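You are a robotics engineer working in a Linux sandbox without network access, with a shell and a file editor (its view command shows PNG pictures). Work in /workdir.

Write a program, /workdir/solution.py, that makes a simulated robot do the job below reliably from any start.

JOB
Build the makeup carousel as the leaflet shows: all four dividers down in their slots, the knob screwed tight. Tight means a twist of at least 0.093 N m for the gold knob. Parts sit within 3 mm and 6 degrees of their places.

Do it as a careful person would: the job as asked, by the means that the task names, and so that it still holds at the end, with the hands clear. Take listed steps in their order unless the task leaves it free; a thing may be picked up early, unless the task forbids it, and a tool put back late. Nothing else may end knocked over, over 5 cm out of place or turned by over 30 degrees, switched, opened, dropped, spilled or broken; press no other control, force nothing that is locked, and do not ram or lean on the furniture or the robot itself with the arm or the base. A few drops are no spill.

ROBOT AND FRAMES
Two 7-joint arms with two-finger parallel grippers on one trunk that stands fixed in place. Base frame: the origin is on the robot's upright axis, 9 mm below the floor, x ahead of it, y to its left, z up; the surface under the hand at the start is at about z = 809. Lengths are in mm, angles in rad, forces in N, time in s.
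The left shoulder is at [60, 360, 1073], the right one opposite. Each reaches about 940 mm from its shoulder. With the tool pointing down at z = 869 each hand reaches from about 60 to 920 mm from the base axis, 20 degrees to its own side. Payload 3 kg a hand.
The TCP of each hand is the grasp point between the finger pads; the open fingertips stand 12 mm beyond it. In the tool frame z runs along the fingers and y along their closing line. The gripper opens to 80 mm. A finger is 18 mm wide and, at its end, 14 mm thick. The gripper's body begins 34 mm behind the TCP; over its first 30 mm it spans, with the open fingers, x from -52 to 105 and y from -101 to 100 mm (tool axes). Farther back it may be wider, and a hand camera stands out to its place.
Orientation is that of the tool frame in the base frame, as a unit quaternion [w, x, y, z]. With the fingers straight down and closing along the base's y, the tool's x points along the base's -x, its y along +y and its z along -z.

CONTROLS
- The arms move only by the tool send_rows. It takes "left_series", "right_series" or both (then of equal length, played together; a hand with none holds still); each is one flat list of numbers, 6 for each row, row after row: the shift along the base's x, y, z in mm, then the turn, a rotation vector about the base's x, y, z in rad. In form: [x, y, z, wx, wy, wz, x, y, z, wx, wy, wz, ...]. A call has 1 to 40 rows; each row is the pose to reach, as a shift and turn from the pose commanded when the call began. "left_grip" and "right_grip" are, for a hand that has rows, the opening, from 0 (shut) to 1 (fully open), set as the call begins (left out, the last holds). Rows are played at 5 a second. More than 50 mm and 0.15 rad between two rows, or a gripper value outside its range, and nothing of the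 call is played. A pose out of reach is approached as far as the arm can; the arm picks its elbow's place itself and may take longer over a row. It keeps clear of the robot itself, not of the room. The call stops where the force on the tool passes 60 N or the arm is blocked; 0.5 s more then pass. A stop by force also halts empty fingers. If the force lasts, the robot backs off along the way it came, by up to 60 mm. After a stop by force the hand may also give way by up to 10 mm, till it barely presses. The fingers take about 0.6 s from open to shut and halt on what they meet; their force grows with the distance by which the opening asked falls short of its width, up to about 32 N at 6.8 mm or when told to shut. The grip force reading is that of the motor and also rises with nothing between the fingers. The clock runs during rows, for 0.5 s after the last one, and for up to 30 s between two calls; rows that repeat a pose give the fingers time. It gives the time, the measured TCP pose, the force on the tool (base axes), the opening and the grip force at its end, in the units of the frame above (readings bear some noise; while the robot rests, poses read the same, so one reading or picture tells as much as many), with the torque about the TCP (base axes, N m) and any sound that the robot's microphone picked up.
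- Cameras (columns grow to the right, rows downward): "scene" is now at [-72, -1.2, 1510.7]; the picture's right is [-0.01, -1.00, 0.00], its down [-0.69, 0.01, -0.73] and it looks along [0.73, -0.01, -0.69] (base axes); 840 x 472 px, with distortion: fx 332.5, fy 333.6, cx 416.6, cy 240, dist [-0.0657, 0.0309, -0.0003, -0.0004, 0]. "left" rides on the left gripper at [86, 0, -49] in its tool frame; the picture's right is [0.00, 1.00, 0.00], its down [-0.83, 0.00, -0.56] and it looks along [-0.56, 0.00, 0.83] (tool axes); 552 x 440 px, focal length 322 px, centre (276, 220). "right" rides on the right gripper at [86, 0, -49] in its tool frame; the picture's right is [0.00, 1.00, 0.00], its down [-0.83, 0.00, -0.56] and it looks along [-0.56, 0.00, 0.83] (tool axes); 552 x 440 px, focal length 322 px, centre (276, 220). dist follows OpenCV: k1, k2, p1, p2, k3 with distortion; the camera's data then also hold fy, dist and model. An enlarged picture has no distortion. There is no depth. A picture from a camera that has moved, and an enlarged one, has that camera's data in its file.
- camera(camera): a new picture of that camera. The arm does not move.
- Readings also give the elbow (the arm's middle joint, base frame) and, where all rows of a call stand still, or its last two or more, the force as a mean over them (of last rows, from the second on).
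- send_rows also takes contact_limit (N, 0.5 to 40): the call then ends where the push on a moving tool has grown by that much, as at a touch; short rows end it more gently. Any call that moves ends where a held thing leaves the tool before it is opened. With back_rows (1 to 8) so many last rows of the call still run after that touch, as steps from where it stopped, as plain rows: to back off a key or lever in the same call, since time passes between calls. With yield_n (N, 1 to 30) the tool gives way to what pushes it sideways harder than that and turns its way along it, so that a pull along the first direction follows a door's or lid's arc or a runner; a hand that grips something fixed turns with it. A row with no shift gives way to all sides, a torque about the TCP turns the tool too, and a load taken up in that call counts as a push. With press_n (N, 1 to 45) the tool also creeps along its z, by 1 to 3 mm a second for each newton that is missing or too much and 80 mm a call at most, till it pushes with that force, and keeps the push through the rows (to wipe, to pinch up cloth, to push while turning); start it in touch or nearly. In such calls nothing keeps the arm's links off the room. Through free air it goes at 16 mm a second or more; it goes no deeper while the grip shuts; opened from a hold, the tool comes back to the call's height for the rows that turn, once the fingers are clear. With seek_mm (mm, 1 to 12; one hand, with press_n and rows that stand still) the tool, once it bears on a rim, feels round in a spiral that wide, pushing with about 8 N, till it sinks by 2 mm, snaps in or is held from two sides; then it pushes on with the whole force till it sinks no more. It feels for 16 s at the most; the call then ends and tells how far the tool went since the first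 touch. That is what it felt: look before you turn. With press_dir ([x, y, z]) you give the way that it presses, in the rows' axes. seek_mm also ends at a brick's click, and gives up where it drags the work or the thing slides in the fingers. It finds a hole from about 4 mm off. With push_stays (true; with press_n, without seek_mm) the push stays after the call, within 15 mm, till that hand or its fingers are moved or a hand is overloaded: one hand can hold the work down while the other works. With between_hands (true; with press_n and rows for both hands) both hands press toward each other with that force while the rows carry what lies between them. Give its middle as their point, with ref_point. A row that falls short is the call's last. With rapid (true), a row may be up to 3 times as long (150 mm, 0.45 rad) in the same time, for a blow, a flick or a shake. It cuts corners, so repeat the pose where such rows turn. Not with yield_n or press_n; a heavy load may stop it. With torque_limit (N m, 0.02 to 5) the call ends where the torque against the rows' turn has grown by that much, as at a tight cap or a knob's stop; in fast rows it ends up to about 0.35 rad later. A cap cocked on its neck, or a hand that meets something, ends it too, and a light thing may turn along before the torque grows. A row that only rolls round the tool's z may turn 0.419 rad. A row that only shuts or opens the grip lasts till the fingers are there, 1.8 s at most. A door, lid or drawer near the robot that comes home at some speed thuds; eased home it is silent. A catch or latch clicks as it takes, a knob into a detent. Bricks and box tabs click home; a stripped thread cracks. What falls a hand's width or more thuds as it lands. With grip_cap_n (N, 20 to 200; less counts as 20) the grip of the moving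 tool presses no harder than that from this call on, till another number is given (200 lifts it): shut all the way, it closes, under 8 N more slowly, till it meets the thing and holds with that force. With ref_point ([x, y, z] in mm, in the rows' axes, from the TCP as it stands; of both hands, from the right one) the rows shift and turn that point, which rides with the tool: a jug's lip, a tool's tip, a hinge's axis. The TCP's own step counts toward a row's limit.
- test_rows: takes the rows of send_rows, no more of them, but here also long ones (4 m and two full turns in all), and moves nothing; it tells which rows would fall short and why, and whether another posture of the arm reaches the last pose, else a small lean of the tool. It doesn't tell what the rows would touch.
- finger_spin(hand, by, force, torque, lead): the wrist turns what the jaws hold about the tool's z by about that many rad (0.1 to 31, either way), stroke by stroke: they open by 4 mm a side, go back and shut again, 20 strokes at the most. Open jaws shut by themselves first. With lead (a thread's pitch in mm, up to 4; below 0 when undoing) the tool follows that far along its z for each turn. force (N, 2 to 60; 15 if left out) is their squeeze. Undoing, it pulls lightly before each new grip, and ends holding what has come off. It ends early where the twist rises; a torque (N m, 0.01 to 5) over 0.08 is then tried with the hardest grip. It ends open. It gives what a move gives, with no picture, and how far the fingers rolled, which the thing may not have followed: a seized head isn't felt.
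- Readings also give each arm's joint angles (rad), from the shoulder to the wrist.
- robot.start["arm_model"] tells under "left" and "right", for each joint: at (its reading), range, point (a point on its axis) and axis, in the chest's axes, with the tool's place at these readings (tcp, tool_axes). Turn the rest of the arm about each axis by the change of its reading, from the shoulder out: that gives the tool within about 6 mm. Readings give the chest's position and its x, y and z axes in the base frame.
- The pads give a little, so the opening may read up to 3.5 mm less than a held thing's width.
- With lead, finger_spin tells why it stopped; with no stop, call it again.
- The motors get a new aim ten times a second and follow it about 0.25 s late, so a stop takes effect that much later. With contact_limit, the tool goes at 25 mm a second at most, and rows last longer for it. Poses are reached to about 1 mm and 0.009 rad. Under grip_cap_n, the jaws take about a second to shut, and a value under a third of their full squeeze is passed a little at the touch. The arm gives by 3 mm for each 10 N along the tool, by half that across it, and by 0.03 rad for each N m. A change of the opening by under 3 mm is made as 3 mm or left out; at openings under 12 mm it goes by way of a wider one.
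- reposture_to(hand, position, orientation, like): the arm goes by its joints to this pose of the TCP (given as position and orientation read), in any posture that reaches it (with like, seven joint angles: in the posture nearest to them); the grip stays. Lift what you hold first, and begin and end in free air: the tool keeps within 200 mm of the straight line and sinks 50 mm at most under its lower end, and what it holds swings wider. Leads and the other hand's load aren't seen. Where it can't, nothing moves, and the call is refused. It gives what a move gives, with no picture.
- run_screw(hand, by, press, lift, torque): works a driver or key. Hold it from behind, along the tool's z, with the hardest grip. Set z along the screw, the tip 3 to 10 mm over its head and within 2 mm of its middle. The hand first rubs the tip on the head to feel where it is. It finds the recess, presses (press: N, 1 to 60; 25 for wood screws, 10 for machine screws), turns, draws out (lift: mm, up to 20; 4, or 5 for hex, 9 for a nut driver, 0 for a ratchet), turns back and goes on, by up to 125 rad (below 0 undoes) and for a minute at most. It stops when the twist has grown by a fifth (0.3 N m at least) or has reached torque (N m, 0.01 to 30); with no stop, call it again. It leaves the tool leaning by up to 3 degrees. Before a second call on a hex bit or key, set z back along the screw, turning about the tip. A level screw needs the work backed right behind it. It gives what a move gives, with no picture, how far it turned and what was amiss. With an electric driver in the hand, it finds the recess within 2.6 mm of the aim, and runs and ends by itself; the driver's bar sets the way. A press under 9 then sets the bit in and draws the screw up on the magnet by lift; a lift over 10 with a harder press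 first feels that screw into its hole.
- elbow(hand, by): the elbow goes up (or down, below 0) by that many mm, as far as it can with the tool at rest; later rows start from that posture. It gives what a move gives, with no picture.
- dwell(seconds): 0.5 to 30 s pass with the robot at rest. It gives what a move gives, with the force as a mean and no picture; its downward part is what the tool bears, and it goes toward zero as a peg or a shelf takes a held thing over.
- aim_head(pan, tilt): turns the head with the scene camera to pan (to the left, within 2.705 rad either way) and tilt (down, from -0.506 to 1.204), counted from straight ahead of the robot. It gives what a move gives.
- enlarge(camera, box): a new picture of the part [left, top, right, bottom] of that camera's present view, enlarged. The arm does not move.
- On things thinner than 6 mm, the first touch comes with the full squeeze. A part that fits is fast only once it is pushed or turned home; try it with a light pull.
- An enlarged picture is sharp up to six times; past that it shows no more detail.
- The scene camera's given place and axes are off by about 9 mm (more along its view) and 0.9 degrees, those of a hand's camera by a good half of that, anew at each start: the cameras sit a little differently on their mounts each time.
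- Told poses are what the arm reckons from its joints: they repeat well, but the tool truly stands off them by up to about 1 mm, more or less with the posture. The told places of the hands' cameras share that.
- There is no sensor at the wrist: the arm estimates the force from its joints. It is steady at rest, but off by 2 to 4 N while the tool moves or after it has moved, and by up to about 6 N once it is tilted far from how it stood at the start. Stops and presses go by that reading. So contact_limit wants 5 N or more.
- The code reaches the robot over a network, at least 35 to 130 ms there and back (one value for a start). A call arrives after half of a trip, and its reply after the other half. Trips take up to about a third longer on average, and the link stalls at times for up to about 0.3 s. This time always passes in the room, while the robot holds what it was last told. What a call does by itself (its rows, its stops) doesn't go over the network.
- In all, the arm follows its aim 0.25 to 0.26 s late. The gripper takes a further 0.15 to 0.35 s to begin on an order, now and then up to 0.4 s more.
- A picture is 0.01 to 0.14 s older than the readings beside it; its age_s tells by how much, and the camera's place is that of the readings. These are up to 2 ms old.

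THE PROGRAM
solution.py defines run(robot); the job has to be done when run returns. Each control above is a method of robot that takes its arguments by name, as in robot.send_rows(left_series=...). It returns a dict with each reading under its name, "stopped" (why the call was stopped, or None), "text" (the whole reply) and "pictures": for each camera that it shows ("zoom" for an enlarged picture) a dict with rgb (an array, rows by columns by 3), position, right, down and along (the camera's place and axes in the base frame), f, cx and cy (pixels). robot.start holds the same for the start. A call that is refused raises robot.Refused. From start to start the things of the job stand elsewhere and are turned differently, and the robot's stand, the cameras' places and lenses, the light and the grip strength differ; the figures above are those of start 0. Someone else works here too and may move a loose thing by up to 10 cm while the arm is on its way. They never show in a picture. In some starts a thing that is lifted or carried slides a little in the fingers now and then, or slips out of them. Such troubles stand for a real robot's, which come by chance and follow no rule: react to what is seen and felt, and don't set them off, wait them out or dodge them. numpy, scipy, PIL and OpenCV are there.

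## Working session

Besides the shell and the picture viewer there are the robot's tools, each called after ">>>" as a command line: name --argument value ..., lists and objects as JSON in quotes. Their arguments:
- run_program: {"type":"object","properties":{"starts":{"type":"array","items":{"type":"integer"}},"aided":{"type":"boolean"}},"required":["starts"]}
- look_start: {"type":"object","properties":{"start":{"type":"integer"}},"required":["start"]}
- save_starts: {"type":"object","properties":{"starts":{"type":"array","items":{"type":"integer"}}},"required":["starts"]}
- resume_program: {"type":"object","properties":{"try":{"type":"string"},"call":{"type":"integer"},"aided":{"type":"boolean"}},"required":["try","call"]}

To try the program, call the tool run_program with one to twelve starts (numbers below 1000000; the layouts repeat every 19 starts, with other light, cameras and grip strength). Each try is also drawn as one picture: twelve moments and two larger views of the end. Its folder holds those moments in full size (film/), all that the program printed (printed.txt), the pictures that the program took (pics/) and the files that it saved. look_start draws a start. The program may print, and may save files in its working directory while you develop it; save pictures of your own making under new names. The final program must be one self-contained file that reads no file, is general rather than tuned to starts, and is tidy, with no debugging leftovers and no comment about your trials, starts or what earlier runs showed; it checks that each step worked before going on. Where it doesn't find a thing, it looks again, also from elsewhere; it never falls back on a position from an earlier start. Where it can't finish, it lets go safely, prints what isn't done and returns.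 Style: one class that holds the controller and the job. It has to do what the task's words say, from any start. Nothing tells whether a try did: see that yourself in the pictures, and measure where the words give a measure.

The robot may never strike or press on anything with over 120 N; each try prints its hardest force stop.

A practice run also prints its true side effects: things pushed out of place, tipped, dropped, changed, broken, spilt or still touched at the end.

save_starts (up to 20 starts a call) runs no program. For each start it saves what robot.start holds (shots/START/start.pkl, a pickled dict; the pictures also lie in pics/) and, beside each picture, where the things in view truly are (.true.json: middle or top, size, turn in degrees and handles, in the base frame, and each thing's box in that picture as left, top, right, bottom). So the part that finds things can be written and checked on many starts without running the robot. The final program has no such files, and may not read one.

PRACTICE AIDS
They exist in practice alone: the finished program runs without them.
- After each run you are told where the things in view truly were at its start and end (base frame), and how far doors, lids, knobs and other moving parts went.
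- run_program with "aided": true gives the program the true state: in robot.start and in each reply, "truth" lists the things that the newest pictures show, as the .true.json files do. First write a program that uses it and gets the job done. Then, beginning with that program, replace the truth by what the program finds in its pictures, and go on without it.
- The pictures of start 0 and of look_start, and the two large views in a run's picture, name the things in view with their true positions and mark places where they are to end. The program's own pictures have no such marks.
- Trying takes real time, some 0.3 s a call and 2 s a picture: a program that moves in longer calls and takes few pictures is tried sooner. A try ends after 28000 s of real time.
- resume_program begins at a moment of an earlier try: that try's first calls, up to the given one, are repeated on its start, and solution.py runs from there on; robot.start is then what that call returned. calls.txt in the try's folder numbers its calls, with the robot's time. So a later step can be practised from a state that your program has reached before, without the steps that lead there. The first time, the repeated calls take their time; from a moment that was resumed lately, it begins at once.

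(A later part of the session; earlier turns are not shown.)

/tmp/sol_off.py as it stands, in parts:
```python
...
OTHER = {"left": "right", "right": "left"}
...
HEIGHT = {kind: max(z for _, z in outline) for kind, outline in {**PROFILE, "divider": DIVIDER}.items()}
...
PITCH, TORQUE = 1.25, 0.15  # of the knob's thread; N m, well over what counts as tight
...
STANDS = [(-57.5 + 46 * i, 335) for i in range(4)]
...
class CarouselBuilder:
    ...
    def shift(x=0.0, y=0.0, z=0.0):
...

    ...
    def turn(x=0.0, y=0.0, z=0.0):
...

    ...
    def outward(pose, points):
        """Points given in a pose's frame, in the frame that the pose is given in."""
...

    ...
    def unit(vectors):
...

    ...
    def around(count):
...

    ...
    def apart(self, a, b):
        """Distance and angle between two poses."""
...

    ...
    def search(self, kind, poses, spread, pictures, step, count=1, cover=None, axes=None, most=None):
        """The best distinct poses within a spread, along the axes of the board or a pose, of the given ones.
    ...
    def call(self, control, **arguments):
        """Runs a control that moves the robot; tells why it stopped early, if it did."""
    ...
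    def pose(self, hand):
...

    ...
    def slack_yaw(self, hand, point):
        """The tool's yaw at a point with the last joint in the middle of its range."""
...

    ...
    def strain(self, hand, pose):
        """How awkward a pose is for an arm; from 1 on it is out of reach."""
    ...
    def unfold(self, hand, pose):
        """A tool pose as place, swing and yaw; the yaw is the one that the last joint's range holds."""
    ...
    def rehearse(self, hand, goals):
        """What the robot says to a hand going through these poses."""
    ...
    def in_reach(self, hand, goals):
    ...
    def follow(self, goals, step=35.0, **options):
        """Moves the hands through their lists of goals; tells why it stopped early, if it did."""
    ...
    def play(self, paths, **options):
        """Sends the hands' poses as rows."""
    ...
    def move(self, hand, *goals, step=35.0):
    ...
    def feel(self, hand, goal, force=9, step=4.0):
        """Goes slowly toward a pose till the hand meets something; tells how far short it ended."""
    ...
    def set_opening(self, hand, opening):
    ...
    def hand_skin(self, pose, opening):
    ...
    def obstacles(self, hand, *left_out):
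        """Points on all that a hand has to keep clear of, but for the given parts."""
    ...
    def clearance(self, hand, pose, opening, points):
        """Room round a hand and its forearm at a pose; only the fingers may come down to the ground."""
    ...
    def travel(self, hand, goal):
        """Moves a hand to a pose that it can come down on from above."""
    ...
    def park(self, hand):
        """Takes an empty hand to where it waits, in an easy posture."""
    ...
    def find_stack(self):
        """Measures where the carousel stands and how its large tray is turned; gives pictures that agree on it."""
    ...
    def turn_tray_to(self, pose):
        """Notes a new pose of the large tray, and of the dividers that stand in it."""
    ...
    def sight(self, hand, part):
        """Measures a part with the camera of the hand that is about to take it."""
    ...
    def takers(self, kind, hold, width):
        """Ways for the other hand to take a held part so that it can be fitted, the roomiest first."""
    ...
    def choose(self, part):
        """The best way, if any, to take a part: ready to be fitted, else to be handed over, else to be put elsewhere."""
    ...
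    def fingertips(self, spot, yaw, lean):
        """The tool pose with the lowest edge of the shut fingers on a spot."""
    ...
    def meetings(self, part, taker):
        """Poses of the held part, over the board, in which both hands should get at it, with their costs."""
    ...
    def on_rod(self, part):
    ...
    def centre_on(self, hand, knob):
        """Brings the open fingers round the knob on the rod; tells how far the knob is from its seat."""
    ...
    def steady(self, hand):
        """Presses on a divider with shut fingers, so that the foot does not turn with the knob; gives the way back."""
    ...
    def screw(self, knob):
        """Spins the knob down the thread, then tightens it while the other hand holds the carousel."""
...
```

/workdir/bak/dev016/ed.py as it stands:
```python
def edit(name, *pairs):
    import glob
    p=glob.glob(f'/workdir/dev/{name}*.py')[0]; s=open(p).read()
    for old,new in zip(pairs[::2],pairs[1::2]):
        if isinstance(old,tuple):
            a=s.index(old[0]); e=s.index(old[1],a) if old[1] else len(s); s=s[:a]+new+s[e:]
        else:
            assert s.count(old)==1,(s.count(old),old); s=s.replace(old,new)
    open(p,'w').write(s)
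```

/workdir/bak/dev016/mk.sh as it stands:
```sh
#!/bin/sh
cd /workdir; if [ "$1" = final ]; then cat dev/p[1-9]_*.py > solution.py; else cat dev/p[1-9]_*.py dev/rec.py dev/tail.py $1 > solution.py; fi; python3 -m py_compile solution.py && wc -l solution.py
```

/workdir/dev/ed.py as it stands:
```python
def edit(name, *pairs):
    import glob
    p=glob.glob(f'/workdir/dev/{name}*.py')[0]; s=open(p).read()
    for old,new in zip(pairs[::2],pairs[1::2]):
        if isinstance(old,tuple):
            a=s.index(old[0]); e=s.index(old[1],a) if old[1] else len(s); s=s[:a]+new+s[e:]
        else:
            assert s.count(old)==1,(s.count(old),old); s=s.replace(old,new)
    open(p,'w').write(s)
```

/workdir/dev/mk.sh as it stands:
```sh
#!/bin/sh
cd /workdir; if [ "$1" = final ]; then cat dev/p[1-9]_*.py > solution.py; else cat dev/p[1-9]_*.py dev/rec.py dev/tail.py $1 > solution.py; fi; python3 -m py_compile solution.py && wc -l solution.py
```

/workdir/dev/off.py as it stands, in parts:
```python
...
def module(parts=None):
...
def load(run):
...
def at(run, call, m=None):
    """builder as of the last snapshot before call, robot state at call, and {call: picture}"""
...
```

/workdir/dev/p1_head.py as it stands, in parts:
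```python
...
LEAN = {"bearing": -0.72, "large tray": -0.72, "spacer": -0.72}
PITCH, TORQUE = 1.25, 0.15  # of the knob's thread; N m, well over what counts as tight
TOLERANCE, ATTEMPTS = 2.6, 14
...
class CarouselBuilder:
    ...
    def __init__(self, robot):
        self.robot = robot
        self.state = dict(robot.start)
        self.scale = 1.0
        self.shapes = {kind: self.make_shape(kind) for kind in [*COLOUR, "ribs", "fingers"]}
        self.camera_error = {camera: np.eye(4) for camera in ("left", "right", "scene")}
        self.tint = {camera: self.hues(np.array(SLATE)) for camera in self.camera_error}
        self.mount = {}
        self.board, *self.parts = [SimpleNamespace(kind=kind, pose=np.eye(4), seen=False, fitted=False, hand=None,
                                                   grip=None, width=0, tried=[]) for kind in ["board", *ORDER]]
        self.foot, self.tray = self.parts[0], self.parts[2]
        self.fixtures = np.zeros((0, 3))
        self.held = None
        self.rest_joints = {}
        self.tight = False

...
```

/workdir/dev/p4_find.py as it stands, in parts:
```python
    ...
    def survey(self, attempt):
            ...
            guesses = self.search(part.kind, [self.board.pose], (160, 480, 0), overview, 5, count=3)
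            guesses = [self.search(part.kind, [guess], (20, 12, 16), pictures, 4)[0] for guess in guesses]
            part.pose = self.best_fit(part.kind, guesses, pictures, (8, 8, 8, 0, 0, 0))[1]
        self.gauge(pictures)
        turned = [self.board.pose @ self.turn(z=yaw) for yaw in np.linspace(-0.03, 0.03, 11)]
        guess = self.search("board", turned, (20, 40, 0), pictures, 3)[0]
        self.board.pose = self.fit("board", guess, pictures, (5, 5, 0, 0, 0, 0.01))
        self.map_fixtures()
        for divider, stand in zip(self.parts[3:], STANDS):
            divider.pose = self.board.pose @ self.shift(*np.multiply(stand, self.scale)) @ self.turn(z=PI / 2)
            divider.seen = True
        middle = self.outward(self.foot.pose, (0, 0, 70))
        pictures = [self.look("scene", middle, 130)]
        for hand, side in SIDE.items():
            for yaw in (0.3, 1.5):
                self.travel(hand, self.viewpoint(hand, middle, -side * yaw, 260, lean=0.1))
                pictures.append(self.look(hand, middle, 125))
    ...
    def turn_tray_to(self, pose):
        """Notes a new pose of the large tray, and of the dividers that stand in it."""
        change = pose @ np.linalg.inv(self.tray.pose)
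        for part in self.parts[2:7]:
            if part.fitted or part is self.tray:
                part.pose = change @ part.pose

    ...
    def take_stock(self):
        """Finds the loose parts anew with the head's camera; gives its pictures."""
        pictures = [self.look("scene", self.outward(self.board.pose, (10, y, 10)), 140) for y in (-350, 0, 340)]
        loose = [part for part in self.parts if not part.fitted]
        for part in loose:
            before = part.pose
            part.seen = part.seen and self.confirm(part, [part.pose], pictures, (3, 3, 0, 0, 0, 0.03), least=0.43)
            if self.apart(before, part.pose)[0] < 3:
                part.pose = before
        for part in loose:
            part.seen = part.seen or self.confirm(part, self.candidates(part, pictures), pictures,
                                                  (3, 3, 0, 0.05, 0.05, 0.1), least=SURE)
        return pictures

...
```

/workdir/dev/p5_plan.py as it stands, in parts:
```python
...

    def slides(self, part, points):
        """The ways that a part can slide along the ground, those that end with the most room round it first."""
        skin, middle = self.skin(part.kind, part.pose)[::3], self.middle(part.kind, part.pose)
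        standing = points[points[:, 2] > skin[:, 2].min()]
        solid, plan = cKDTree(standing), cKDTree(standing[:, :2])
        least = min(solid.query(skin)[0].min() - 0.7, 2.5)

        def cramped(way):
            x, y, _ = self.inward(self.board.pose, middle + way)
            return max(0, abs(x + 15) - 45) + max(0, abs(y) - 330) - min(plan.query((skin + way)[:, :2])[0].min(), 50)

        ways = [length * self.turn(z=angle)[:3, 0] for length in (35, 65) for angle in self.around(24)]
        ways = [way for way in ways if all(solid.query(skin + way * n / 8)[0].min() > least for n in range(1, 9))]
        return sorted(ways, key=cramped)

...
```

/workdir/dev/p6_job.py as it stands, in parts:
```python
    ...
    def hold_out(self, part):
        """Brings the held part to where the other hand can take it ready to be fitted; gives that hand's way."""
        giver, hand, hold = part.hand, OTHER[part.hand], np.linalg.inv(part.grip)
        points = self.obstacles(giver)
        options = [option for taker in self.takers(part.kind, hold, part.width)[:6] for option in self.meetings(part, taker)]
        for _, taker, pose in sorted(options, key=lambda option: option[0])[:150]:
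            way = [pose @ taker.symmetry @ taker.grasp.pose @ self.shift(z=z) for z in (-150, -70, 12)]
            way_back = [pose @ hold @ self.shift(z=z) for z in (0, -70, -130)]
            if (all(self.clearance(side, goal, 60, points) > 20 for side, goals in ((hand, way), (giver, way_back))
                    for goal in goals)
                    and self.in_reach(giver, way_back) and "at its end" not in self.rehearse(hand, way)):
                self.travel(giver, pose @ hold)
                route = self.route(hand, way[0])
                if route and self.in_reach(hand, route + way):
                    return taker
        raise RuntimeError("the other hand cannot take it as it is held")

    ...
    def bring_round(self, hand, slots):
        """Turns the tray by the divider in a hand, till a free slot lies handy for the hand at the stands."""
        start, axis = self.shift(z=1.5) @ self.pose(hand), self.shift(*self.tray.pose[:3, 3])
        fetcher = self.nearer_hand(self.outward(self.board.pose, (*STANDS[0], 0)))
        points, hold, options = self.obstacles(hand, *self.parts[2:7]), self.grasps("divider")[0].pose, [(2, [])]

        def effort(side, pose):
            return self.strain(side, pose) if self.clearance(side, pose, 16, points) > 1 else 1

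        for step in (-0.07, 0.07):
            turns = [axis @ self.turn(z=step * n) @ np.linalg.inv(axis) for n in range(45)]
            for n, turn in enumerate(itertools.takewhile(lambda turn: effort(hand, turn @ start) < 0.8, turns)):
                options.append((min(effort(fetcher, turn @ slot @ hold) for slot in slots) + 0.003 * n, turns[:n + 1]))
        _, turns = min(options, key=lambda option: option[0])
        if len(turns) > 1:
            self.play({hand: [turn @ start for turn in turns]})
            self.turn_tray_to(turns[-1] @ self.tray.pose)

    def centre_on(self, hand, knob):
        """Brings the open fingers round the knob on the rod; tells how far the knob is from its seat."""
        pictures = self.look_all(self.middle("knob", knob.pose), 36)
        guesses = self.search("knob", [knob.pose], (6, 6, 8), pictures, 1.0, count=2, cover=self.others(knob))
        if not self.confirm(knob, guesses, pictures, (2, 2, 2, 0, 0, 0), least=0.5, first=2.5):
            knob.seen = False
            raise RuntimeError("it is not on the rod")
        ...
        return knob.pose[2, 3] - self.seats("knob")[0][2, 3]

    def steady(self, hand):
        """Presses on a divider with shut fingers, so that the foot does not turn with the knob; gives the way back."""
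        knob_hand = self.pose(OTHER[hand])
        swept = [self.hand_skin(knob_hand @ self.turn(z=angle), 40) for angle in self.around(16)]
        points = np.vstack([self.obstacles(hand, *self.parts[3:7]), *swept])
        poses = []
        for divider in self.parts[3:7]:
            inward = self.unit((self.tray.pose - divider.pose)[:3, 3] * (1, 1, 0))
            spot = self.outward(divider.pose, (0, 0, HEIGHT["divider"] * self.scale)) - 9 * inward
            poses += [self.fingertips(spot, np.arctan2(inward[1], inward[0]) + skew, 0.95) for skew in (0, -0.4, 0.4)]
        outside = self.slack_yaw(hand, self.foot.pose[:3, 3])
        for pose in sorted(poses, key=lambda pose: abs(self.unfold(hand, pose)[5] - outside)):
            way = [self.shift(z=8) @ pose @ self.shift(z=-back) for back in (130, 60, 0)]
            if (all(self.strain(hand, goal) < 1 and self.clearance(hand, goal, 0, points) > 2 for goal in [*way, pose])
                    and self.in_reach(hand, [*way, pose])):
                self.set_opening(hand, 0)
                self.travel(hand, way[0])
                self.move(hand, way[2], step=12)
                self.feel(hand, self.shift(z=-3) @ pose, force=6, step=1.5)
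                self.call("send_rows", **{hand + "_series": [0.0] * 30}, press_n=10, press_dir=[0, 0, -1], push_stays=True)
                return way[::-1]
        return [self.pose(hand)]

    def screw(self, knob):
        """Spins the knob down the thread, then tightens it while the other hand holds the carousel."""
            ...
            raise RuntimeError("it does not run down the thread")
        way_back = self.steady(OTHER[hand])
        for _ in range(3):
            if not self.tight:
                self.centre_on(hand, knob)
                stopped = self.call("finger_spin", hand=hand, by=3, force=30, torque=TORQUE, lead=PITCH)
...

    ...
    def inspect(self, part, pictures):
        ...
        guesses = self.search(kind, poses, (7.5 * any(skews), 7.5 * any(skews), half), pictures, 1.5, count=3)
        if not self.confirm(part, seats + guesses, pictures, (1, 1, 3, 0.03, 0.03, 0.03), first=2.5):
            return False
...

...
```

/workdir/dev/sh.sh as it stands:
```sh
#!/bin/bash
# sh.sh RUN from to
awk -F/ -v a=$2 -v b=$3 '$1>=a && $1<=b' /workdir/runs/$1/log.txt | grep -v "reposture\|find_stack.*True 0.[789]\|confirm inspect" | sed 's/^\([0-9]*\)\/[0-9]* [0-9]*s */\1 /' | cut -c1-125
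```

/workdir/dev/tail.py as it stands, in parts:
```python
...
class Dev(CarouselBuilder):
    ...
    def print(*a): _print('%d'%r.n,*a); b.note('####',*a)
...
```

```bash
cd /workdir/dev && grep "####" ../runs/019_start1[012]/log.txt | cut -c9-140; python3 - <<'E'
import pickle,numpy as np,glob,collections,re
c=collections.Counter()
for d in sorted(glob.glob('/workdir/runs/019*')):
    for n,kw,r in pickle.load(open(d+'/log.pkl','rb')):
        if n=='test_rows':
            x=re.search(r'\(row \d+: ([^;]*);',r['text']); c[(x and x.group(1),'another posture' in r['text'])]+=1
print(c)
log=pickle.load(open('/workdir/runs/019_start10/log.pkl','rb'))
for i in range(560,700):
    n,kw,r=log[i]
    if n in('send_rows','test_rows'):
        h='left' if 'left_series' in kw else 'right'; s=np.reshape(kw[h+'_series'],(-1,6))
        if n=='test_rows' or i>655 and len(s)>8: print(i,n[:4],h[0],len(s),s[-1].round(1).tolist(),(np.round(r[h+'_position']).tolist(),np.round(r[h+'_joint angles'],1).tolist()) if n=='send_rows' else r['text'][-130:])
E
```

```text
019_start10/log.txt:80/42 134s #### large tray: it slipped out of the fingers
019_start10/log.txt:250/114 439s #### divider: it slipped out of the fingers
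019_start10/log.txt:297/131 542s #### divider: the right hand cannot fit it as it is held
019_start10/log.txt:378/167 675s #### spacer: it cannot be lined up
019_start10/log.txt:405/180 719s #### spacer: the carousel is not to be seen
019_start10/log.txt:432/193 757s #### spacer: the carousel is not to be seen
019_start10/log.txt:459/206 795s #### spacer: the carousel is not to be seen
019_start10/log.txt:578/258 996s #### knob: the other hand cannot take it as it is held
019_start10/log.txt:601/265 1042s #### knob: the other hand cannot take it as it is held
019_start10/log.txt:622/272 1079s #### knob: the other hand cannot take it as it is held
019_start10/log.txt:643/279 1117s #### knob: the other hand cannot take it as it is held
019_start10/log.txt:739/313 1485s #### The carousel is built and its knob is tight.
019_start11/log.txt:248/120 404s #### divider: it does not go in
019_start11/log.txt:280/130 469s #### divider: the right hand did not get there: out of reach
019_start11/log.txt:300/137 511s #### divider: it is no longer where it was
019_start11/log.txt:518/226 875s #### plate: it does not go in
019_start11/log.txt:568/244 957s #### plate: it does not go in
019_start11/log.txt:680/291 1368s #### The carousel is built and its knob is tight.
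019_start12/log.txt:115/60 191s #### divider: the right hand cannot fit it as it is held
019_start12/log.txt:136/67 243s #### divider: the other hand cannot take it as it is held
019_start12/log.txt:156/74 282s #### divider: the other hand cannot take it as it is held
019_start12/log.txt:235/97 417s #### divider: it does not go in
019_start12/log.txt:280/111 494s ####    !! 280 ['right hand out of reach, approached as far as the arm can: row 1 (row 1: joint 1 a
019_start12/log.txt:280/111 497s #### divider: the right hand did not get there: out of reach
019_start12/log.txt:600/243 1172s ####    !! 600 ['left hand out of reach, approached as far as the arm can: row 11 (row 11: joint 1
019_start12/log.txt:600/243 1175s #### knob: the left hand did not get there: out of reach
019_start12/log.txt:646/258 1268s #### The carousel is built and its knob is tight.
Counter({(None, False): 197, ('the arm would meet the other arm', False): 5, ('joint 6 at its end (1 is at the shoulder)', True): 1})
571 test r 4 [226.7, -185.7, -307.4, -0.2, 0.5, -1.1] every row is in reach
594 test l 3 [123.9, -304.5, -307.4, 0.4, 0.3, 0.1] every row is in reach
615 test l 3 [124.8, -304.9, -307.8, 0.4, 0.2, -0.4] every row is in reach
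636 test l 4 [124.5, -306.6, -307.1, 0.5, 0.1, -0.9] every row is in reach
657 test l 3 [123.9, -304.5, -307.5, 0.2, 0.1, -0.1] every row is in reach
659 send l 17 [123.9, -304.5, -247.5, 0.2, 0.1, -0.1] ([534.0, 58.0, 887.0], [1.2, 0.3, -0.6, 2.3, 0.7, 0.4, -1.1])
665 test l 6 [4.3, 256.1, 210.1, -1.3, 0.9, 0.7] every row is in reach
666 test r 5 [145.5, 595.8, -69.3, 1.0, -0.4, 0.5] , 4, 5 (row 3: the arm would meet the other arm; short by 80.0 mm and 0.209 rad; no clear posture reaches the last pose from here)
667 send l 25 [21.3, 127.2, 209.8, -1.3, 0.9, 0.7] ([555.0, 185.0, 1065.0], [0.5, 0.1, -0.6, 2.4, 1.7, 1.6, -0.9])
668 test r 7 [145.5, 595.8, -69.3, 1.0, -0.4, 0.5] every row is in reach
673 send r 24 [126.1, 434.3, -70.6, 1.0, -0.4, 0.5] ([536.0, 27.0, 1064.0], [1.4, 0.3, -1.1, 2.3, 2.1, 1.4, -2.4])
683 send l 15 [-17.4, 128.8, 1.4, 0.0, 0.0, 0.0] ([538.0, 314.0, 1066.0], [0.4, 0.1, -0.8, 2.3, 1.4, 1.8, -0.9])
684 send l 23 [-127.6, 48.9, 68.5, 1.3, -1.0, -0.4] ([410.0, 363.0, 1135.0], [0.1, -0.9, -0.2, 2.7, 0.3, 1.0, -1.1])
688 test r 4 [42.4, -260.1, -69.5, -1.6, 0.1, 0.1] every row is in reach
689 send r 16 [21.9, -111.5, 35.1, -1.6, 0.1, 0.1] ([577.0, 64.0, 1099.0], [1.6, 0.8, -1.3, 1.5, 0.8, 1.5, -1.2])
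690 send r 12 [20.0, -148.2, -76.9, -0.0, -0.0, 0.0] ([597.0, -84.0, 1022.0], [1.6, 0.7, -1.4, 1.9, 0.8, 1.2, -1.5])
696 send r 11 [-0.1, 0.3, -13.8, 0.0, 0.0, -0.0] ([597.0, -84.0, 1003.0], [1.6, 0.7, -1.4, 1.9, 0.8, 1.2, -1.5])
```

```bash
cd /workdir/dev && cat > t4.py <<'E'
from off import *
import time
m=module()
for run,c0,c1,hand in (('019_start10',571,578,'right'),('019_start10',594,601,'left'),('019_start12',129,136,None),('019_start12',149,156,None)):
    m,b,P=at(run,c0,m); part=next(p for p in b.parts if not p.fitted); ch=b.choose(part); hand=ch.hand
    T=b.takers(part.kind,ch.grasp.pose,ch.grasp.width); print(run,hand,'planned',len(T),[round(3/(t.cost-.3*t.grasp.cost),1) for t in T[:6]],'w',round(ch.grasp.width,1),ch.grasp.pose[:3,3].round(1),ch.grasp.pose[:3,2].round(2))
    m,b2,P=at(run,c1-1,m); b.state=b2.state; k=max(P); b.look=lambda *a:P[k]; b.sight(hand,part); part.pose=part.pose@ch.symmetry; b.hold(hand,part); b.state=at(run,c1,m)[1].state; part.pose=b.pose(hand)@part.grip
    hold=np.linalg.inv(part.grip); T=b.takers(part.kind,hold,part.width); print('  actual',len(T),[round(3/(t.cost-.3*t.grasp.cost),1) for t in T[:6]],part.width,hold[:3,3].round(1),hold[:3,2].round(2),[len(b.meetings(part,t)) for t in T[:6]])
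E
python3 t4.py; sh sh.sh 019_start12 126 136 | cut -c1-150
```

```text
019_start10 right planned 2 [np.float64(16.9), np.float64(16.9)] w 31.4 [ 0.1  0.1 18.9] [-0.02 -0.02  1.  ]
  actual 2 [np.float64(15.9), np.float64(15.9)] 29.8 [ 0.6  0.1 18.4] [-0.02 -0.02  1.  ] [570, 600]
019_start10 left planned 2 [np.float64(16.9), np.float64(16.9)] w 31.4 [ 0.1  0.1 18.9] [-0.02 -0.02  1.  ]
  actual 2 [np.float64(15.9), np.float64(15.9)] 29.8 [ 0.2 -0.3 18.7] [-0.02 -0.02  1.  ] [600, 564]
019_start12 right planned 6 [np.float64(7.9), np.float64(7.9), np.float64(9.5), np.float64(9.5), np.float64(8.4), np.float64(8.4)] w 56.3 [ 0.  10.4 10.4] [-0. -1.  0.]
  actual 6 [np.float64(7.9), np.float64(7.8), np.float64(9.6), np.float64(9.4), np.float64(8.4), np.float64(8.3)] 54.8 [ 0.3 11.4 10.3] [ 0. -1. -0.] [256, 303, 272, 297, 298, 266]
019_start12 right planned 6 [np.float64(7.9), np.float64(7.9), np.float64(9.5), np.float64(9.5), np.float64(8.4), np.float64(8.4)] w 56.3 [ 0.  10.4 10.4] [-0. -1.  0.]
  actual 6 [np.float64(7.8), np.float64(7.5), np.float64(9.4), np.float64(9.1), np.float64(8.1), np.float64(8.0)] 54.8 [-0.4 11.5 10.6] [ 0. -1. -0.] [303, 256, 297, 272, 298, 266]
128 confirm take_stock divider False 0.07 3 
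128 confirm take_stock plate True 0.67 3 err [-5.2, 0.6, 1.5] tilt 1/7
129 choose divider right final False cost 0.67 open 72.34 [652.28, 7.41, 814.75, 0.01, 0.01, 2.1] cpu 7.17
132 confirm sight divider True 0.96 1 err [-0.8, 0.2, -0.3] tilt 90/90
134 feel short 1.12 [0.5, -1.7, 1.6] 
136 #### divider: the other hand cannot take it as it is held
```

```bash
cd /workdir/dev && python3 - <<'E'
from ed import edit
edit('p6', ('        for _, taker, pose in sorted(options, key=lambda option: option[0])[:150]:','        raise RuntimeError("the other hand cannot'),'''        rehearsals = itertools.count()
        for _, taker, pose in sorted(options, key=lambda option: option[0]):
            way = [pose @ taker.symmetry @ taker.grasp.pose @ self.shift(z=z) for z in (-150, -70, 12)]
            way_back = [pose @ hold @ self.shift(z=z) for z in (0, -70, -130)]
            if any(self.clearance(side, goal, 60, points) < 20 for side, goals in ((hand, way), (giver, way_back))
                   for goal in goals):
                continue
            if next(rehearsals) > 80:
                break
            if self.in_reach(giver, way_back) and "at its end" not in self.rehearse(hand, way):
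                self.travel(giver, pose @ hold)
                route = self.route(hand, way[0])
                if route and self.in_reach(hand, route + way):
                    return taker
''',
('        _, turns = min(options, key=lambda option: option[0])','    def centre_on'),'''        for _, turns in sorted(options, key=lambda option: option[0]):
            if len(turns) < 2:
                return
            if self.in_reach(hand, [turn @ start for turn in turns[::4] + turns[-1:]]):
                self.play({hand: [turn @ start for turn in turns]})
                return self.turn_tray_to(turns[-1] @ self.tray.pose)

''',
('    def steady(self, hand):','    def screw('),'''    def steady(self, hand):
        """Presses on a divider with shut fingers, so that the foot stays put; tells whether it could."""
        with contextlib.suppress(RuntimeError):  # the arm may be in the way of the cameras
            self.find_stack()
        for way in itertools.islice(self.ways_to_press(hand), 3):
            with contextlib.suppress(RuntimeError):
                self.set_opening(hand, 0)
                self.travel(hand, way[0])
                self.move(hand, way[-1], step=12)
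                if self.feel(hand, self.shift(z=-14) @ way[-1], force=6, step=1.5) > 2:
                    self.call("send_rows", **{hand + "_series": [0.0] * 30}, press_n=10, press_dir=[0, 0, -1],
                              push_stays=True)
                    return True
            self.stand_off(hand)
        return False

    def stand_off(self, hand):
        """Takes shut fingers out from under the small tray, and the hand to where it waits."""
        lifted = self.shift(z=10) @ self.pose(hand)
        if self.apart(lifted, self.tray.pose)[0] < 170:
            self.follow({hand: [lifted, lifted @ self.shift(z=-130)]}, 10)
        self.park(hand)

''',
('        way_back = self.steady(OTHER[hand])','        if not self.tight:\n            raise'),'''        steadied = self.steady(OTHER[hand])
        for torque in TORQUES:
            if not self.tight:
                self.centre_on(hand, knob)
                stopped = self.call("finger_spin", hand=hand, by=2, force=30, torque=torque, lead=PITCH)
                self.tight = "torque asked for" in (stopped or "")
        if steadied:
            self.stand_off(OTHER[hand])
''',
'(1, 1, 3, 0.03, 0.03, 0.03), first=2.5)','(1, 1, 3, 0.03, 0.03, 0.03), least=0.5, first=2.5)')
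edit('p1','PITCH, TORQUE = 1.25, 0.15  # of the knob\'s thread; N m, well over what counts as tight','PITCH = 1.25  # of the knob\'s thread\nTORQUES = (0.15, 0.13, 0.11)  # N m, all over what counts as tight; the lower ones in case the foot turns along')
edit('p5','    def slides(self, part, points):','''    def ways_to_press(self, hand):
        """Yields ways for shut fingers to just over a divider's top, clear of the hand that turns the knob."""
        swept = [self.hand_skin(self.pose(OTHER[hand]) @ self.turn(z=angle), 40) for angle in self.around(16)]
        points, poses = np.vstack([self.obstacles(hand, *self.dividers), *swept]), []
        for divider in self.dividers:
            inward = self.unit((self.tray.pose - divider.pose)[:3, 3] * (1, 1, 0))
            spot = self.outward(divider.pose, (0, 0, HEIGHT["divider"] * self.scale)) - 9 * inward
            poses += [self.fingertips(spot, np.arctan2(inward[1], inward[0]) + skew, 0.95) for skew in (0, -0.4, 0.4)]
        outside = self.slack_yaw(hand, self.foot.pose[:3, 3])
        for pose in sorted(poses, key=lambda pose: abs(self.unfold(hand, pose)[5] - outside)):
            way = [self.shift(z=8) @ pose @ self.shift(z=-back) for back in (130, 60, 0)]
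            if (all(self.strain(hand, goal) < 1 and self.clearance(hand, goal, 0, points) > 2 for goal in [*way, pose])
                    and self.in_reach(hand, [*way, pose])):
                yield way

    def slides(self, part, points):''')
edit('p1','self.foot, self.tray = self.parts[0], self.parts[2]','self.foot, self.tray, self.dividers = self.parts[0], self.parts[2], self.parts[3:7]')
edit('p4','zip(self.parts[3:], STANDS)','zip(self.dividers, STANDS)','for part in self.parts[2:7]:','for part in (self.tray, *self.dividers):',
'loose = [part for part in self.parts if not part.fitted]','loose = [part for part in self.parts if not (part.fitted or part.seen and self.on_rod(part))]')
edit('p6','self.obstacles(hand, *self.parts[2:7])','self.obstacles(hand, self.tray, *self.dividers)')
E
grep -n "parts\[" p[1-6]*.py; sh mk.sh
```

```text
p1_head.py:104:        self.foot, self.tray, self.dividers = self.parts[0], self.parts[2], self.parts[3:7]
p6_job.py:355:            for part in self.parts[1:]:
1690 solution.py
```

>>> run_program --starts '[11,13,14]' --aided true

```text
start 11: the program ran to its end; ended at 949 s after 447 calls; force stops 0; side effects: none; picture: runs/020_start11/film.png
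truly, at the start (base frame, mm): carousel foot middle [620.0, -117.0, 886.0], turned 109.0 degrees; steel bearing middle [583.0, -276.0, 810.0], turned -163.0 degrees; large carousel tray middle [657.0, 80.0, 829.0], turned -117.0 degrees; gold spacer middle [732.0, -186.0, 824.0], turned -156.0 degrees; small carousel tray middle [704.0, -299.0, 819.0], turned -92.0 degrees; pink lipstick plate middle [700.0, -440.0, 813.0], turned -92.0 degrees; pink divider middle [618.0, 214.0, 827.0], turned -92.0 degrees; pink divider middle [664.0, 213.0, 827.0], turned -92.0 degrees; pink divider middle [709.0, 212.0, 827.0], turned -92.0 degrees; pink divider middle [754.0, 210.0, 827.0], turned -92.0 degrees; gold knob middle [612.0, -509.0, 820.0], turned 175.0 degrees; dabber dish middle [834.0, -408.0, 888.0], slid to -0.0 (shut 0.0, open 4.0); carousel work board middle [666.0, -118.0, 807.0], turned -92.0 degrees; polish remover dabber middle [834.0, -408.0, 839.0], turned -92.0 degrees; spare toothbrush head middle [840.0, 177.0, 836.0], turned -92.0 degrees; spare toothbrush head middle [839.0, 147.0, 836.0], turned -92.0 degrees
truly, at the end (base frame, mm): carousel foot middle [618.0, -114.0, 886.0], turned 102.0 degrees; large carousel tray middle [619.0, -115.0, 851.0], turned 100.0 degrees; gold spacer middle [619.0, -115.0, 893.0], turned -151.0 degrees; small carousel tray middle [618.0, -115.0, 925.0], turned -96.0 degrees; pink lipstick plate middle [618.0, -115.0, 946.0], turned -96.0 degrees; pink divider middle [661.0, -107.0, 853.0], turned -169.0 degrees; pink divider middle [626.0, -157.0, 853.0], turned 100.0 degrees; pink divider middle [577.0, -123.0, 853.0], turned 10.0 degrees; pink divider middle [611.0, -73.0, 853.0], turned -79.0 degrees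; gold knob middle [618.0, -114.0, 970.0], turned 90.0 degrees
truly, parts that move: dabber dish slides from 0 (shut) to 4 (open) mm: -0 at the start, -0 to -0 on the way, -0 at the end; nail care drawer slides from 0 (shut) to 425 (open) mm: 0 at the start, 0 to 0 on the way, 0 at the end; makeup drawer slides from 0 (shut) to 425 (open) mm: 0 at the start, 0 to 0 on the way, 0 at the end
447 The carousel is built and its knob is tight.
[] cpu 250 pics 207

start 13: the program ran to its end; ended at 1567 s after 727 calls; force stops 0; side effects: mc divider1 on the floor; picture: runs/020_start13/film.png
truly, at the start (base frame, mm): carousel foot middle [607.0, -42.0, 885.0], turned -30.0 degrees; steel bearing middle [555.0, -162.0, 809.0], turned 10.0 degrees; large carousel tray middle [672.0, 129.0, 828.0], turned -81.0 degrees; gold spacer middle [533.0, -405.0, 824.0], turned 83.0 degrees; small carousel tray middle [686.0, -222.0, 818.0], turned -93.0 degrees; pink lipstick plate middle [637.0, -441.0, 813.0], turned -149.0 degrees; pink divider middle [618.0, 286.0, 827.0], turned -93.0 degrees; pink divider middle [662.0, 283.0, 827.0], turned -93.0 degrees; pink divider middle [707.0, 281.0, 827.0], turned -93.0 degrees; pink divider middle [752.0, 278.0, 827.0], turned -93.0 degrees; gold knob middle [579.0, -276.0, 820.0], turned -127.0 degrees; spare toothbrush head middle [836.0, 217.0, 836.0], turned -93.0 degrees; spare toothbrush head middle [838.0, 247.0, 836.0], turned -93.0 degrees; carousel work board middle [655.0, -43.0, 807.0], turned -93.0 degrees; lipstick cap middle [596.0, 253.0, 680.0], turned -89.0 degrees; tweezers middle [850.0, 311.0, 801.0], turned -13.0 degrees
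truly, at the end (base frame, mm): carousel foot middle [613.0, -32.0, 885.0], turned -28.0 degrees; large carousel tray middle [613.0, -32.0, 850.0], turned 66.0 degrees; gold spacer middle [533.0, -405.0, 824.0], turned 83.0 degrees; small carousel tray middle [686.0, -222.0, 818.0], turned -93.0 degrees; pink lipstick plate middle [637.0, -441.0, 813.0], turned -149.0 degrees; pink divider middle [597.0, -69.0, 852.0], turned 66.0 degrees; pink divider middle [469.0, 107.0, -1.0], turned 161.0 degrees; pink divider middle [707.0, 281.0, 827.0], turned -93.0 degrees; pink divider middle [752.0, 278.0, 827.0], turned -93.0 degrees; gold knob middle [579.0, -276.0, 820.0], turned -127.0 degrees
truly, parts that move: dabber dish slides from 0 (shut) to 4 (open) mm: -0 at the start, -0 to -0 on the way, -0 at the end; nail care drawer slides from 0 (shut) to 425 (open) mm: 0 at the start, 0 to 0 on the way, 0 at the end; face powder lid turns from 0 (shut) to 120 (open) degrees: -0 at the start, -0 to -0 on the way, -0 at the end; makeup drawer slides from 0 (shut) to 425 (open) mm: 52.7 at the start, 52.7 to 52.7 on the way, 52.7 at the end
nt 1, 2 at its end (1 is at the shoulder); short by 3.0 mm and 0.0 rad)']
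205    !! 205 ['right hand out of reach, approached as far as the arm can: row 1 (row 1: joint 1, 2 at its end (1 is at the shoulder); short by 3.0 mm and 0.0 rad)']
206    !! 206 ['right hand out of reach, approached as far as the arm can: row 1 (row 1: joint 1, 2 at its end (1 is at the shoulder); short by 3.0 mm and 0.0 rad)']
206 divider: the hands are in each other's way
235 divider: it slipped out of the fingers
259 divider: the fingers did not close on it
294 divider: it slipped out of the fingers
338    !! 338 ['right hand out of reach, approached as far as the arm can: row 1 (row 1: joint 1, 2 at its end (1 is at the shoulder); short by 3.0 mm and 0.0 rad)']
338 divider: the hands are in each other's way
366 divider: it slipped out of the fingers
404    !! 404 ['right hand out of reach, approached as far as the arm can: row 1 (row 1: joint 1, 2 at its end (1 is at the shoulder); short by 4.0 mm and 0.0 rad)']
406    !! 406 ['right hand out of reach, approached as far as the arm can: row 1 (row 1: joint 1, 2 at its end (1 is at the shoulder); short by 5.0 mm and 0.0 rad)']
406 divider: the hands are in each other's way
445    !! 445 ['right hand out of reach, approached as far as the arm can: row 1 (row 1: joint 1, 2 at its end (1 is at the shoulder); short by 4.0 mm and 0.0 rad)']
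447    !! 447 ['right hand out of reach, approached as far as the arm can: row 1 (row 1: joint 1, 2 at its end (1 is at the shoulder); short by 5.0 mm and 0.0 rad)']
447 divider: the hands are in each other's way
569 divider: it does not go in
600    !! 600 ['right hand out of reach, approached as far as the arm can: row 1 (row 1: joint 1, 6 at its end (1 is at the shoulder); short by 16.0 mm and 0.0 rad)']
600 divider: the right hand did not get there: out of reach
651    !! 651 ['heard: thud']
651 divider: it slipped out of the fingers
652    !! 652 ['heard: thud']
667 divider: no hand can get at it
673 divider: no hand can get at it
679 divider: no hand can get at it
685 divider: no hand can get at it
691 divider: no hand can get at it
697 divider: no hand can get at it
703 divider: no hand can get at it
709 divider: no hand can get at it
715 divider: no hand can get at it
721 divider: no hand can get at it
727 divider: no hand can get at it
727 Stopped: the divider could not be fitted. Not done: divider, divider, divider, spacer, small tray, plate, knob.
[('pink divider', 90)] cpu 844 pics 302

start 14: the program ran to its end; ended at 1007 s after 455 calls; force stops 0; side effects: none; picture: runs/020_start14/film.png
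truly, at the start (base frame, mm): carousel foot middle [662.0, 33.0, 887.0], turned 96.0 degrees; steel bearing middle [651.0, -92.0, 809.0], turned -86.0 degrees; large carousel tray middle [685.0, 207.0, 829.0], turned -74.0 degrees; gold spacer middle [633.0, -173.0, 824.0], turned 80.0 degrees; small carousel tray middle [741.0, -192.0, 819.0], turned 16.0 degrees; pink lipstick plate middle [775.0, -338.0, 813.0], turned -74.0 degrees; pink divider middle [609.0, 360.0, 827.0], turned -86.0 degrees; pink divider middle [655.0, 363.0, 827.0], turned -86.0 degrees; pink divider middle [700.0, 366.0, 827.0], turned -86.0 degrees; pink divider middle [746.0, 370.0, 827.0], turned -86.0 degrees; gold knob middle [645.0, -334.0, 820.0], turned -137.0 degrees; carousel work board middle [690.0, 30.0, 807.0], turned -86.0 degrees; dabber dish middle [889.0, -260.0, 888.0], slid to -0.0 (shut 0.0, open 4.0)
truly, at the end (base frame, mm): carousel foot middle [664.0, 31.0, 887.0], turned 95.0 degrees; large carousel tray middle [664.0, 31.0, 851.0], turned 77.0 degrees; gold spacer middle [664.0, 31.0, 894.0], turned 104.0 degrees; small carousel tray middle [664.0, 31.0, 927.0], turned 16.0 degrees; pink lipstick plate middle [664.0, 31.0, 948.0], turned -71.0 degrees; pink divider middle [655.0, -9.0, 853.0], turned 77.0 degrees; pink divider middle [706.0, 21.0, 853.0], turned 167.0 degrees; pink divider middle [674.0, 72.0, 853.0], turned -103.0 degrees; pink divider middle [624.0, 40.0, 853.0], turned -13.0 degrees; gold knob middle [664.0, 31.0, 972.0], turned -125.0 degrees
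truly, parts that move: dabber dish slides from 0 (shut) to 4 (open) mm: -0 at the start, -0 to -0 on the way, -0 at the end; nail care drawer slides from 0 (shut) to 425 (open) mm: 0 at the start, 0 to 0 on the way, 0 at the end; makeup drawer slides from 0 (shut) to 425 (open) mm: 0 at the start, 0 to 0 on the way, 0 at the end
345    !! 345 ['heard: thud']
345 plate: it slipped out of the fingers
455 The carousel is built and its knob is tight.
[] cpu 245 pics 201
```

```bash
cd /workdir/dev && python3 dv.py 020_start11 020_start14 020_start13; sh sh.sh 020_start13 125 300 | grep -v "take_stock\|reposture" | cut -c1-150
```

```text
020_start11 
144 l[r49.1 s-1.0 y0 t17 z36 T-122] [r47.7 s-0.0 y1 t17 z24 T-123] [r42.2 s0.4 y1 t0 z9 T-122] [r42.7 s-0.4 y0 t0 z0 T-122] 
186 l[r48.8 s-1.0 y0 t17 z36 T-78] [r48.8 s-1.0 y0 t17 z25 T-78] [r43.0 s0.1 y0 t0 z10 T-78] [r43.0 s0.8 y1 t1 z0 T-79] 
224 l[r48.8 s0.3 y1 t17 z35 T15] [r48.8 s0.3 y1 t17 z24 T15] [r42.4 s0.0 y1 t0 z10 T15] ![r42.4 s0.0 y1 t0 z0 T15] 
265 l[r50.0 s0.9 y-1 t17 z35 T105] [r48.8 s-0.4 y-1 t17 z24 T106] [r42.2 s-1.0 y0 t0 z9 T105] [r41.2 s-0.7 y0 t1 z-1 T105]
020_start14 
130 l[r48.4 s-0.8 y1 t17 z36 T-96] [r49.4 s-0.7 y1 t17 z24 T-96] [r43.3 s-0.5 y0 t1 z10 T-96] ![r42.2 s0.4 y1 t1 z0 T-96] 
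169 l[r49.7 s-0.9 y0 t17 z37 T-104] [r49.7 s-0.1 y1 t17 z25 T-105] [r43.4 s0.2 y1 t1 z10 T-105] [r43.2 s1.2 y1 t1 z0 T-105] 
208 l[r50.2 s0.3 y-1 t16 z37 T167] [r49.2 s0.8 y0 t17 z26 T166] [r43.2 s0.5 y0 t1 z11 T166] [r41.2 s-0.0 y0 t0 z0 T166] 
248 l[r49.0 s0.2 y-1 t17 z37 T78] [r50.2 s-0.5 y0 t17 z26 T78] [r42.0 s0.5 y0 t1 z11 T77] [r42.0 s-0.3 y-1 t1 z0 T78]
020_start13 
507 r[r45.7 s-0.1 y-2 t18 z35 T67] [r47.5 s0.6 y-2 t17 z24 T67] [r41.6 s-0.1 y-1 t1 z9 T66] [r41.6 s-0.1 y0 t1 z0 T66] 
542 l[r47.9 s0.5 y0 t15 z34 T66] [r47.9 s0.5 y0 t14 z23 T66] [r41.6 s0.7 y1 t3 z7 T65] [r43.0 s0.2 y1 t2 z0 T65] 
553 l[r47.4 s-0.7 y0 t14 z34 T66] [r47.0 s0.1 y-1 t14 z23 T66] [r40.7 s-0.5 y-1 t3 z8 T66] ![r40.7 s0.2 y1 t2 z1 T65] 
566 l[r46.1 s0.5 y1 t14 z34 T65] [r47.0 s0.1 y0 t14 z23 T66] [r41.6 s0.7 y1 t3 z7 T65] ![r40.7 s-0.5 y0 t2 z1 T66]
125 choose divider left final True cost 0.01 open 18.6 [617.96, 300.3, 843.55, -0.3, 0.02, -1.63] cpu 1.32
128 confirm sight divider True 0.94 1 err [-0.8, -1.0, -1.5] tilt 0/0
130 feel short 0.38 [1.1, -1.2, -1.0] 
136 #### divider: it slipped out of the fingers
142 inspect divider False [-186.72, -90.66, 7.53]
152 confirm make_out divider False 0.57 3 
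152 confirm make_out divider True 0.82 3 err [-2.7, 0.3, -1.3] tilt 91/90
152 hunted cpu 119.0
153 choose divider left final False cost 1.29 open 72.62 [636.51, 276.35, 827.09, -0.0, 0.02, -3.2] cpu 19.05
156 confirm sight divider True 0.87 1 err [0.1, 0.3, -1.8] tilt 91/90
158 feel short 0.55 [-0.8, -2.8, 0.0] 
165 #### divider: it slipped out of the fingers
172 inspect divider False [-215.72, -75.01, 55.48]
182 confirm make_out divider True 0.89 3 err [-0.1, -0.1, -1.4] tilt 89/90
182 hunted cpu 5.93
183 choose divider left final False cost 1.39 open 49.96 [646.17, 221.18, 816.12, -0.02, 0.0, 0.18] cpu 2.31
186 confirm sight divider True 0.91 1 err [0.2, -0.2, -1.9] tilt 90/90
188 feel short 1.35 [-1.3, -2.3, 2.0] 
198 confirm measure_grip divider True 0.76 3 err [0.1, -0.9, -1.7] tilt 78/78
198 grip [-10.59, 0.28, 11.84] d [-0.61, -0.07, 0.37] [0.24, -2.18, 0.04] 41.8
202 confirm sight divider True 0.71 2 err [0.1, -0.3, -1.1] tilt 78/78
203 ####    !! 203 ['right hand out of reach, approached as far as the arm can: row 3 (row 3: joint 1, 2 at its end (1 is at 
204 ####    !! 204 ['right hand out of reach, approached as far as the arm can: row 1 (row 1: joint 1, 2 at its end (1 is at 
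205 ####    !! 205 ['right hand out of reach, approached as far as the arm can: row 1 (row 1: joint 1, 2 at its end (1 is at 
206 ####    !! 206 ['right hand out of reach, approached as far as the arm can: row 1 (row 1: joint 1, 2 at its end (1 is at 
206 feel short 30.58 [0.6, 1.1, 3.0] 
206 #### divider: the hands are in each other's way
213 feel short 3.25 [0.3, -3.0, -0.4] STOP
221 inspect divider False [-120.53, -26.49, -23.03]
225 choose divider left final False cost 0.62 open 72.62 [643.87, 121.8, 816.05, -0.01, -0.01, -2.62] cpu 2.91
228 confirm sight divider True 0.9 1 err [-0.6, -0.0, -1.9] tilt 89/90
230 feel short 0.78 [0.6, -1.3, 2.0] 
235 #### divider: it slipped out of the fingers
243 inspect divider False [-160.17, -46.53, 21.31]
252 confirm make_out divider True 0.9 3 err [-0.3, -0.5, -2.1] tilt 89/90
252 hunted cpu 5.99
253 choose divider left final False cost 0.59 open 72.62 [647.64, 142.29, 815.16, -0.01, 0.01, -2.36] cpu 2.32
256 confirm sight divider True 0.93 1 err [-0.6, 0.2, -1.6] tilt 89/90
258 feel short 3.19 [-2.5, -2.6, 4.8] 
259 #### divider: the fingers did not close on it
266 inspect divider False [-141.85, -34.55, -23.37]
270 choose divider left final False cost 0.88 open 58.96 [741.31, 99.95, 815.96, -0.01, 0.01, -0.5] cpu 7.16
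273 confirm sight divider True 0.9 1 err [-0.3, -0.3, -1.9] tilt 90/90
275 feel short 0.91 [-0.8, -2.6, 1.0] 
285 confirm measure_grip divider True 0.81 3 err [0.5, -0.1, -2.0] tilt 45/45
285 grip [9.24, 0.17, 14.4] d [-1.59, -0.13, 3.14] [0.53, -2.52, -0.13] 41.5
289 confirm sight divider True 0.77 2 err [-1.1, -0.5, -0.2] tilt 45/45
293 feel short 0.41 [1.2, -0.3, 2.4] 
294 #### divider: it slipped out of the fingers
```

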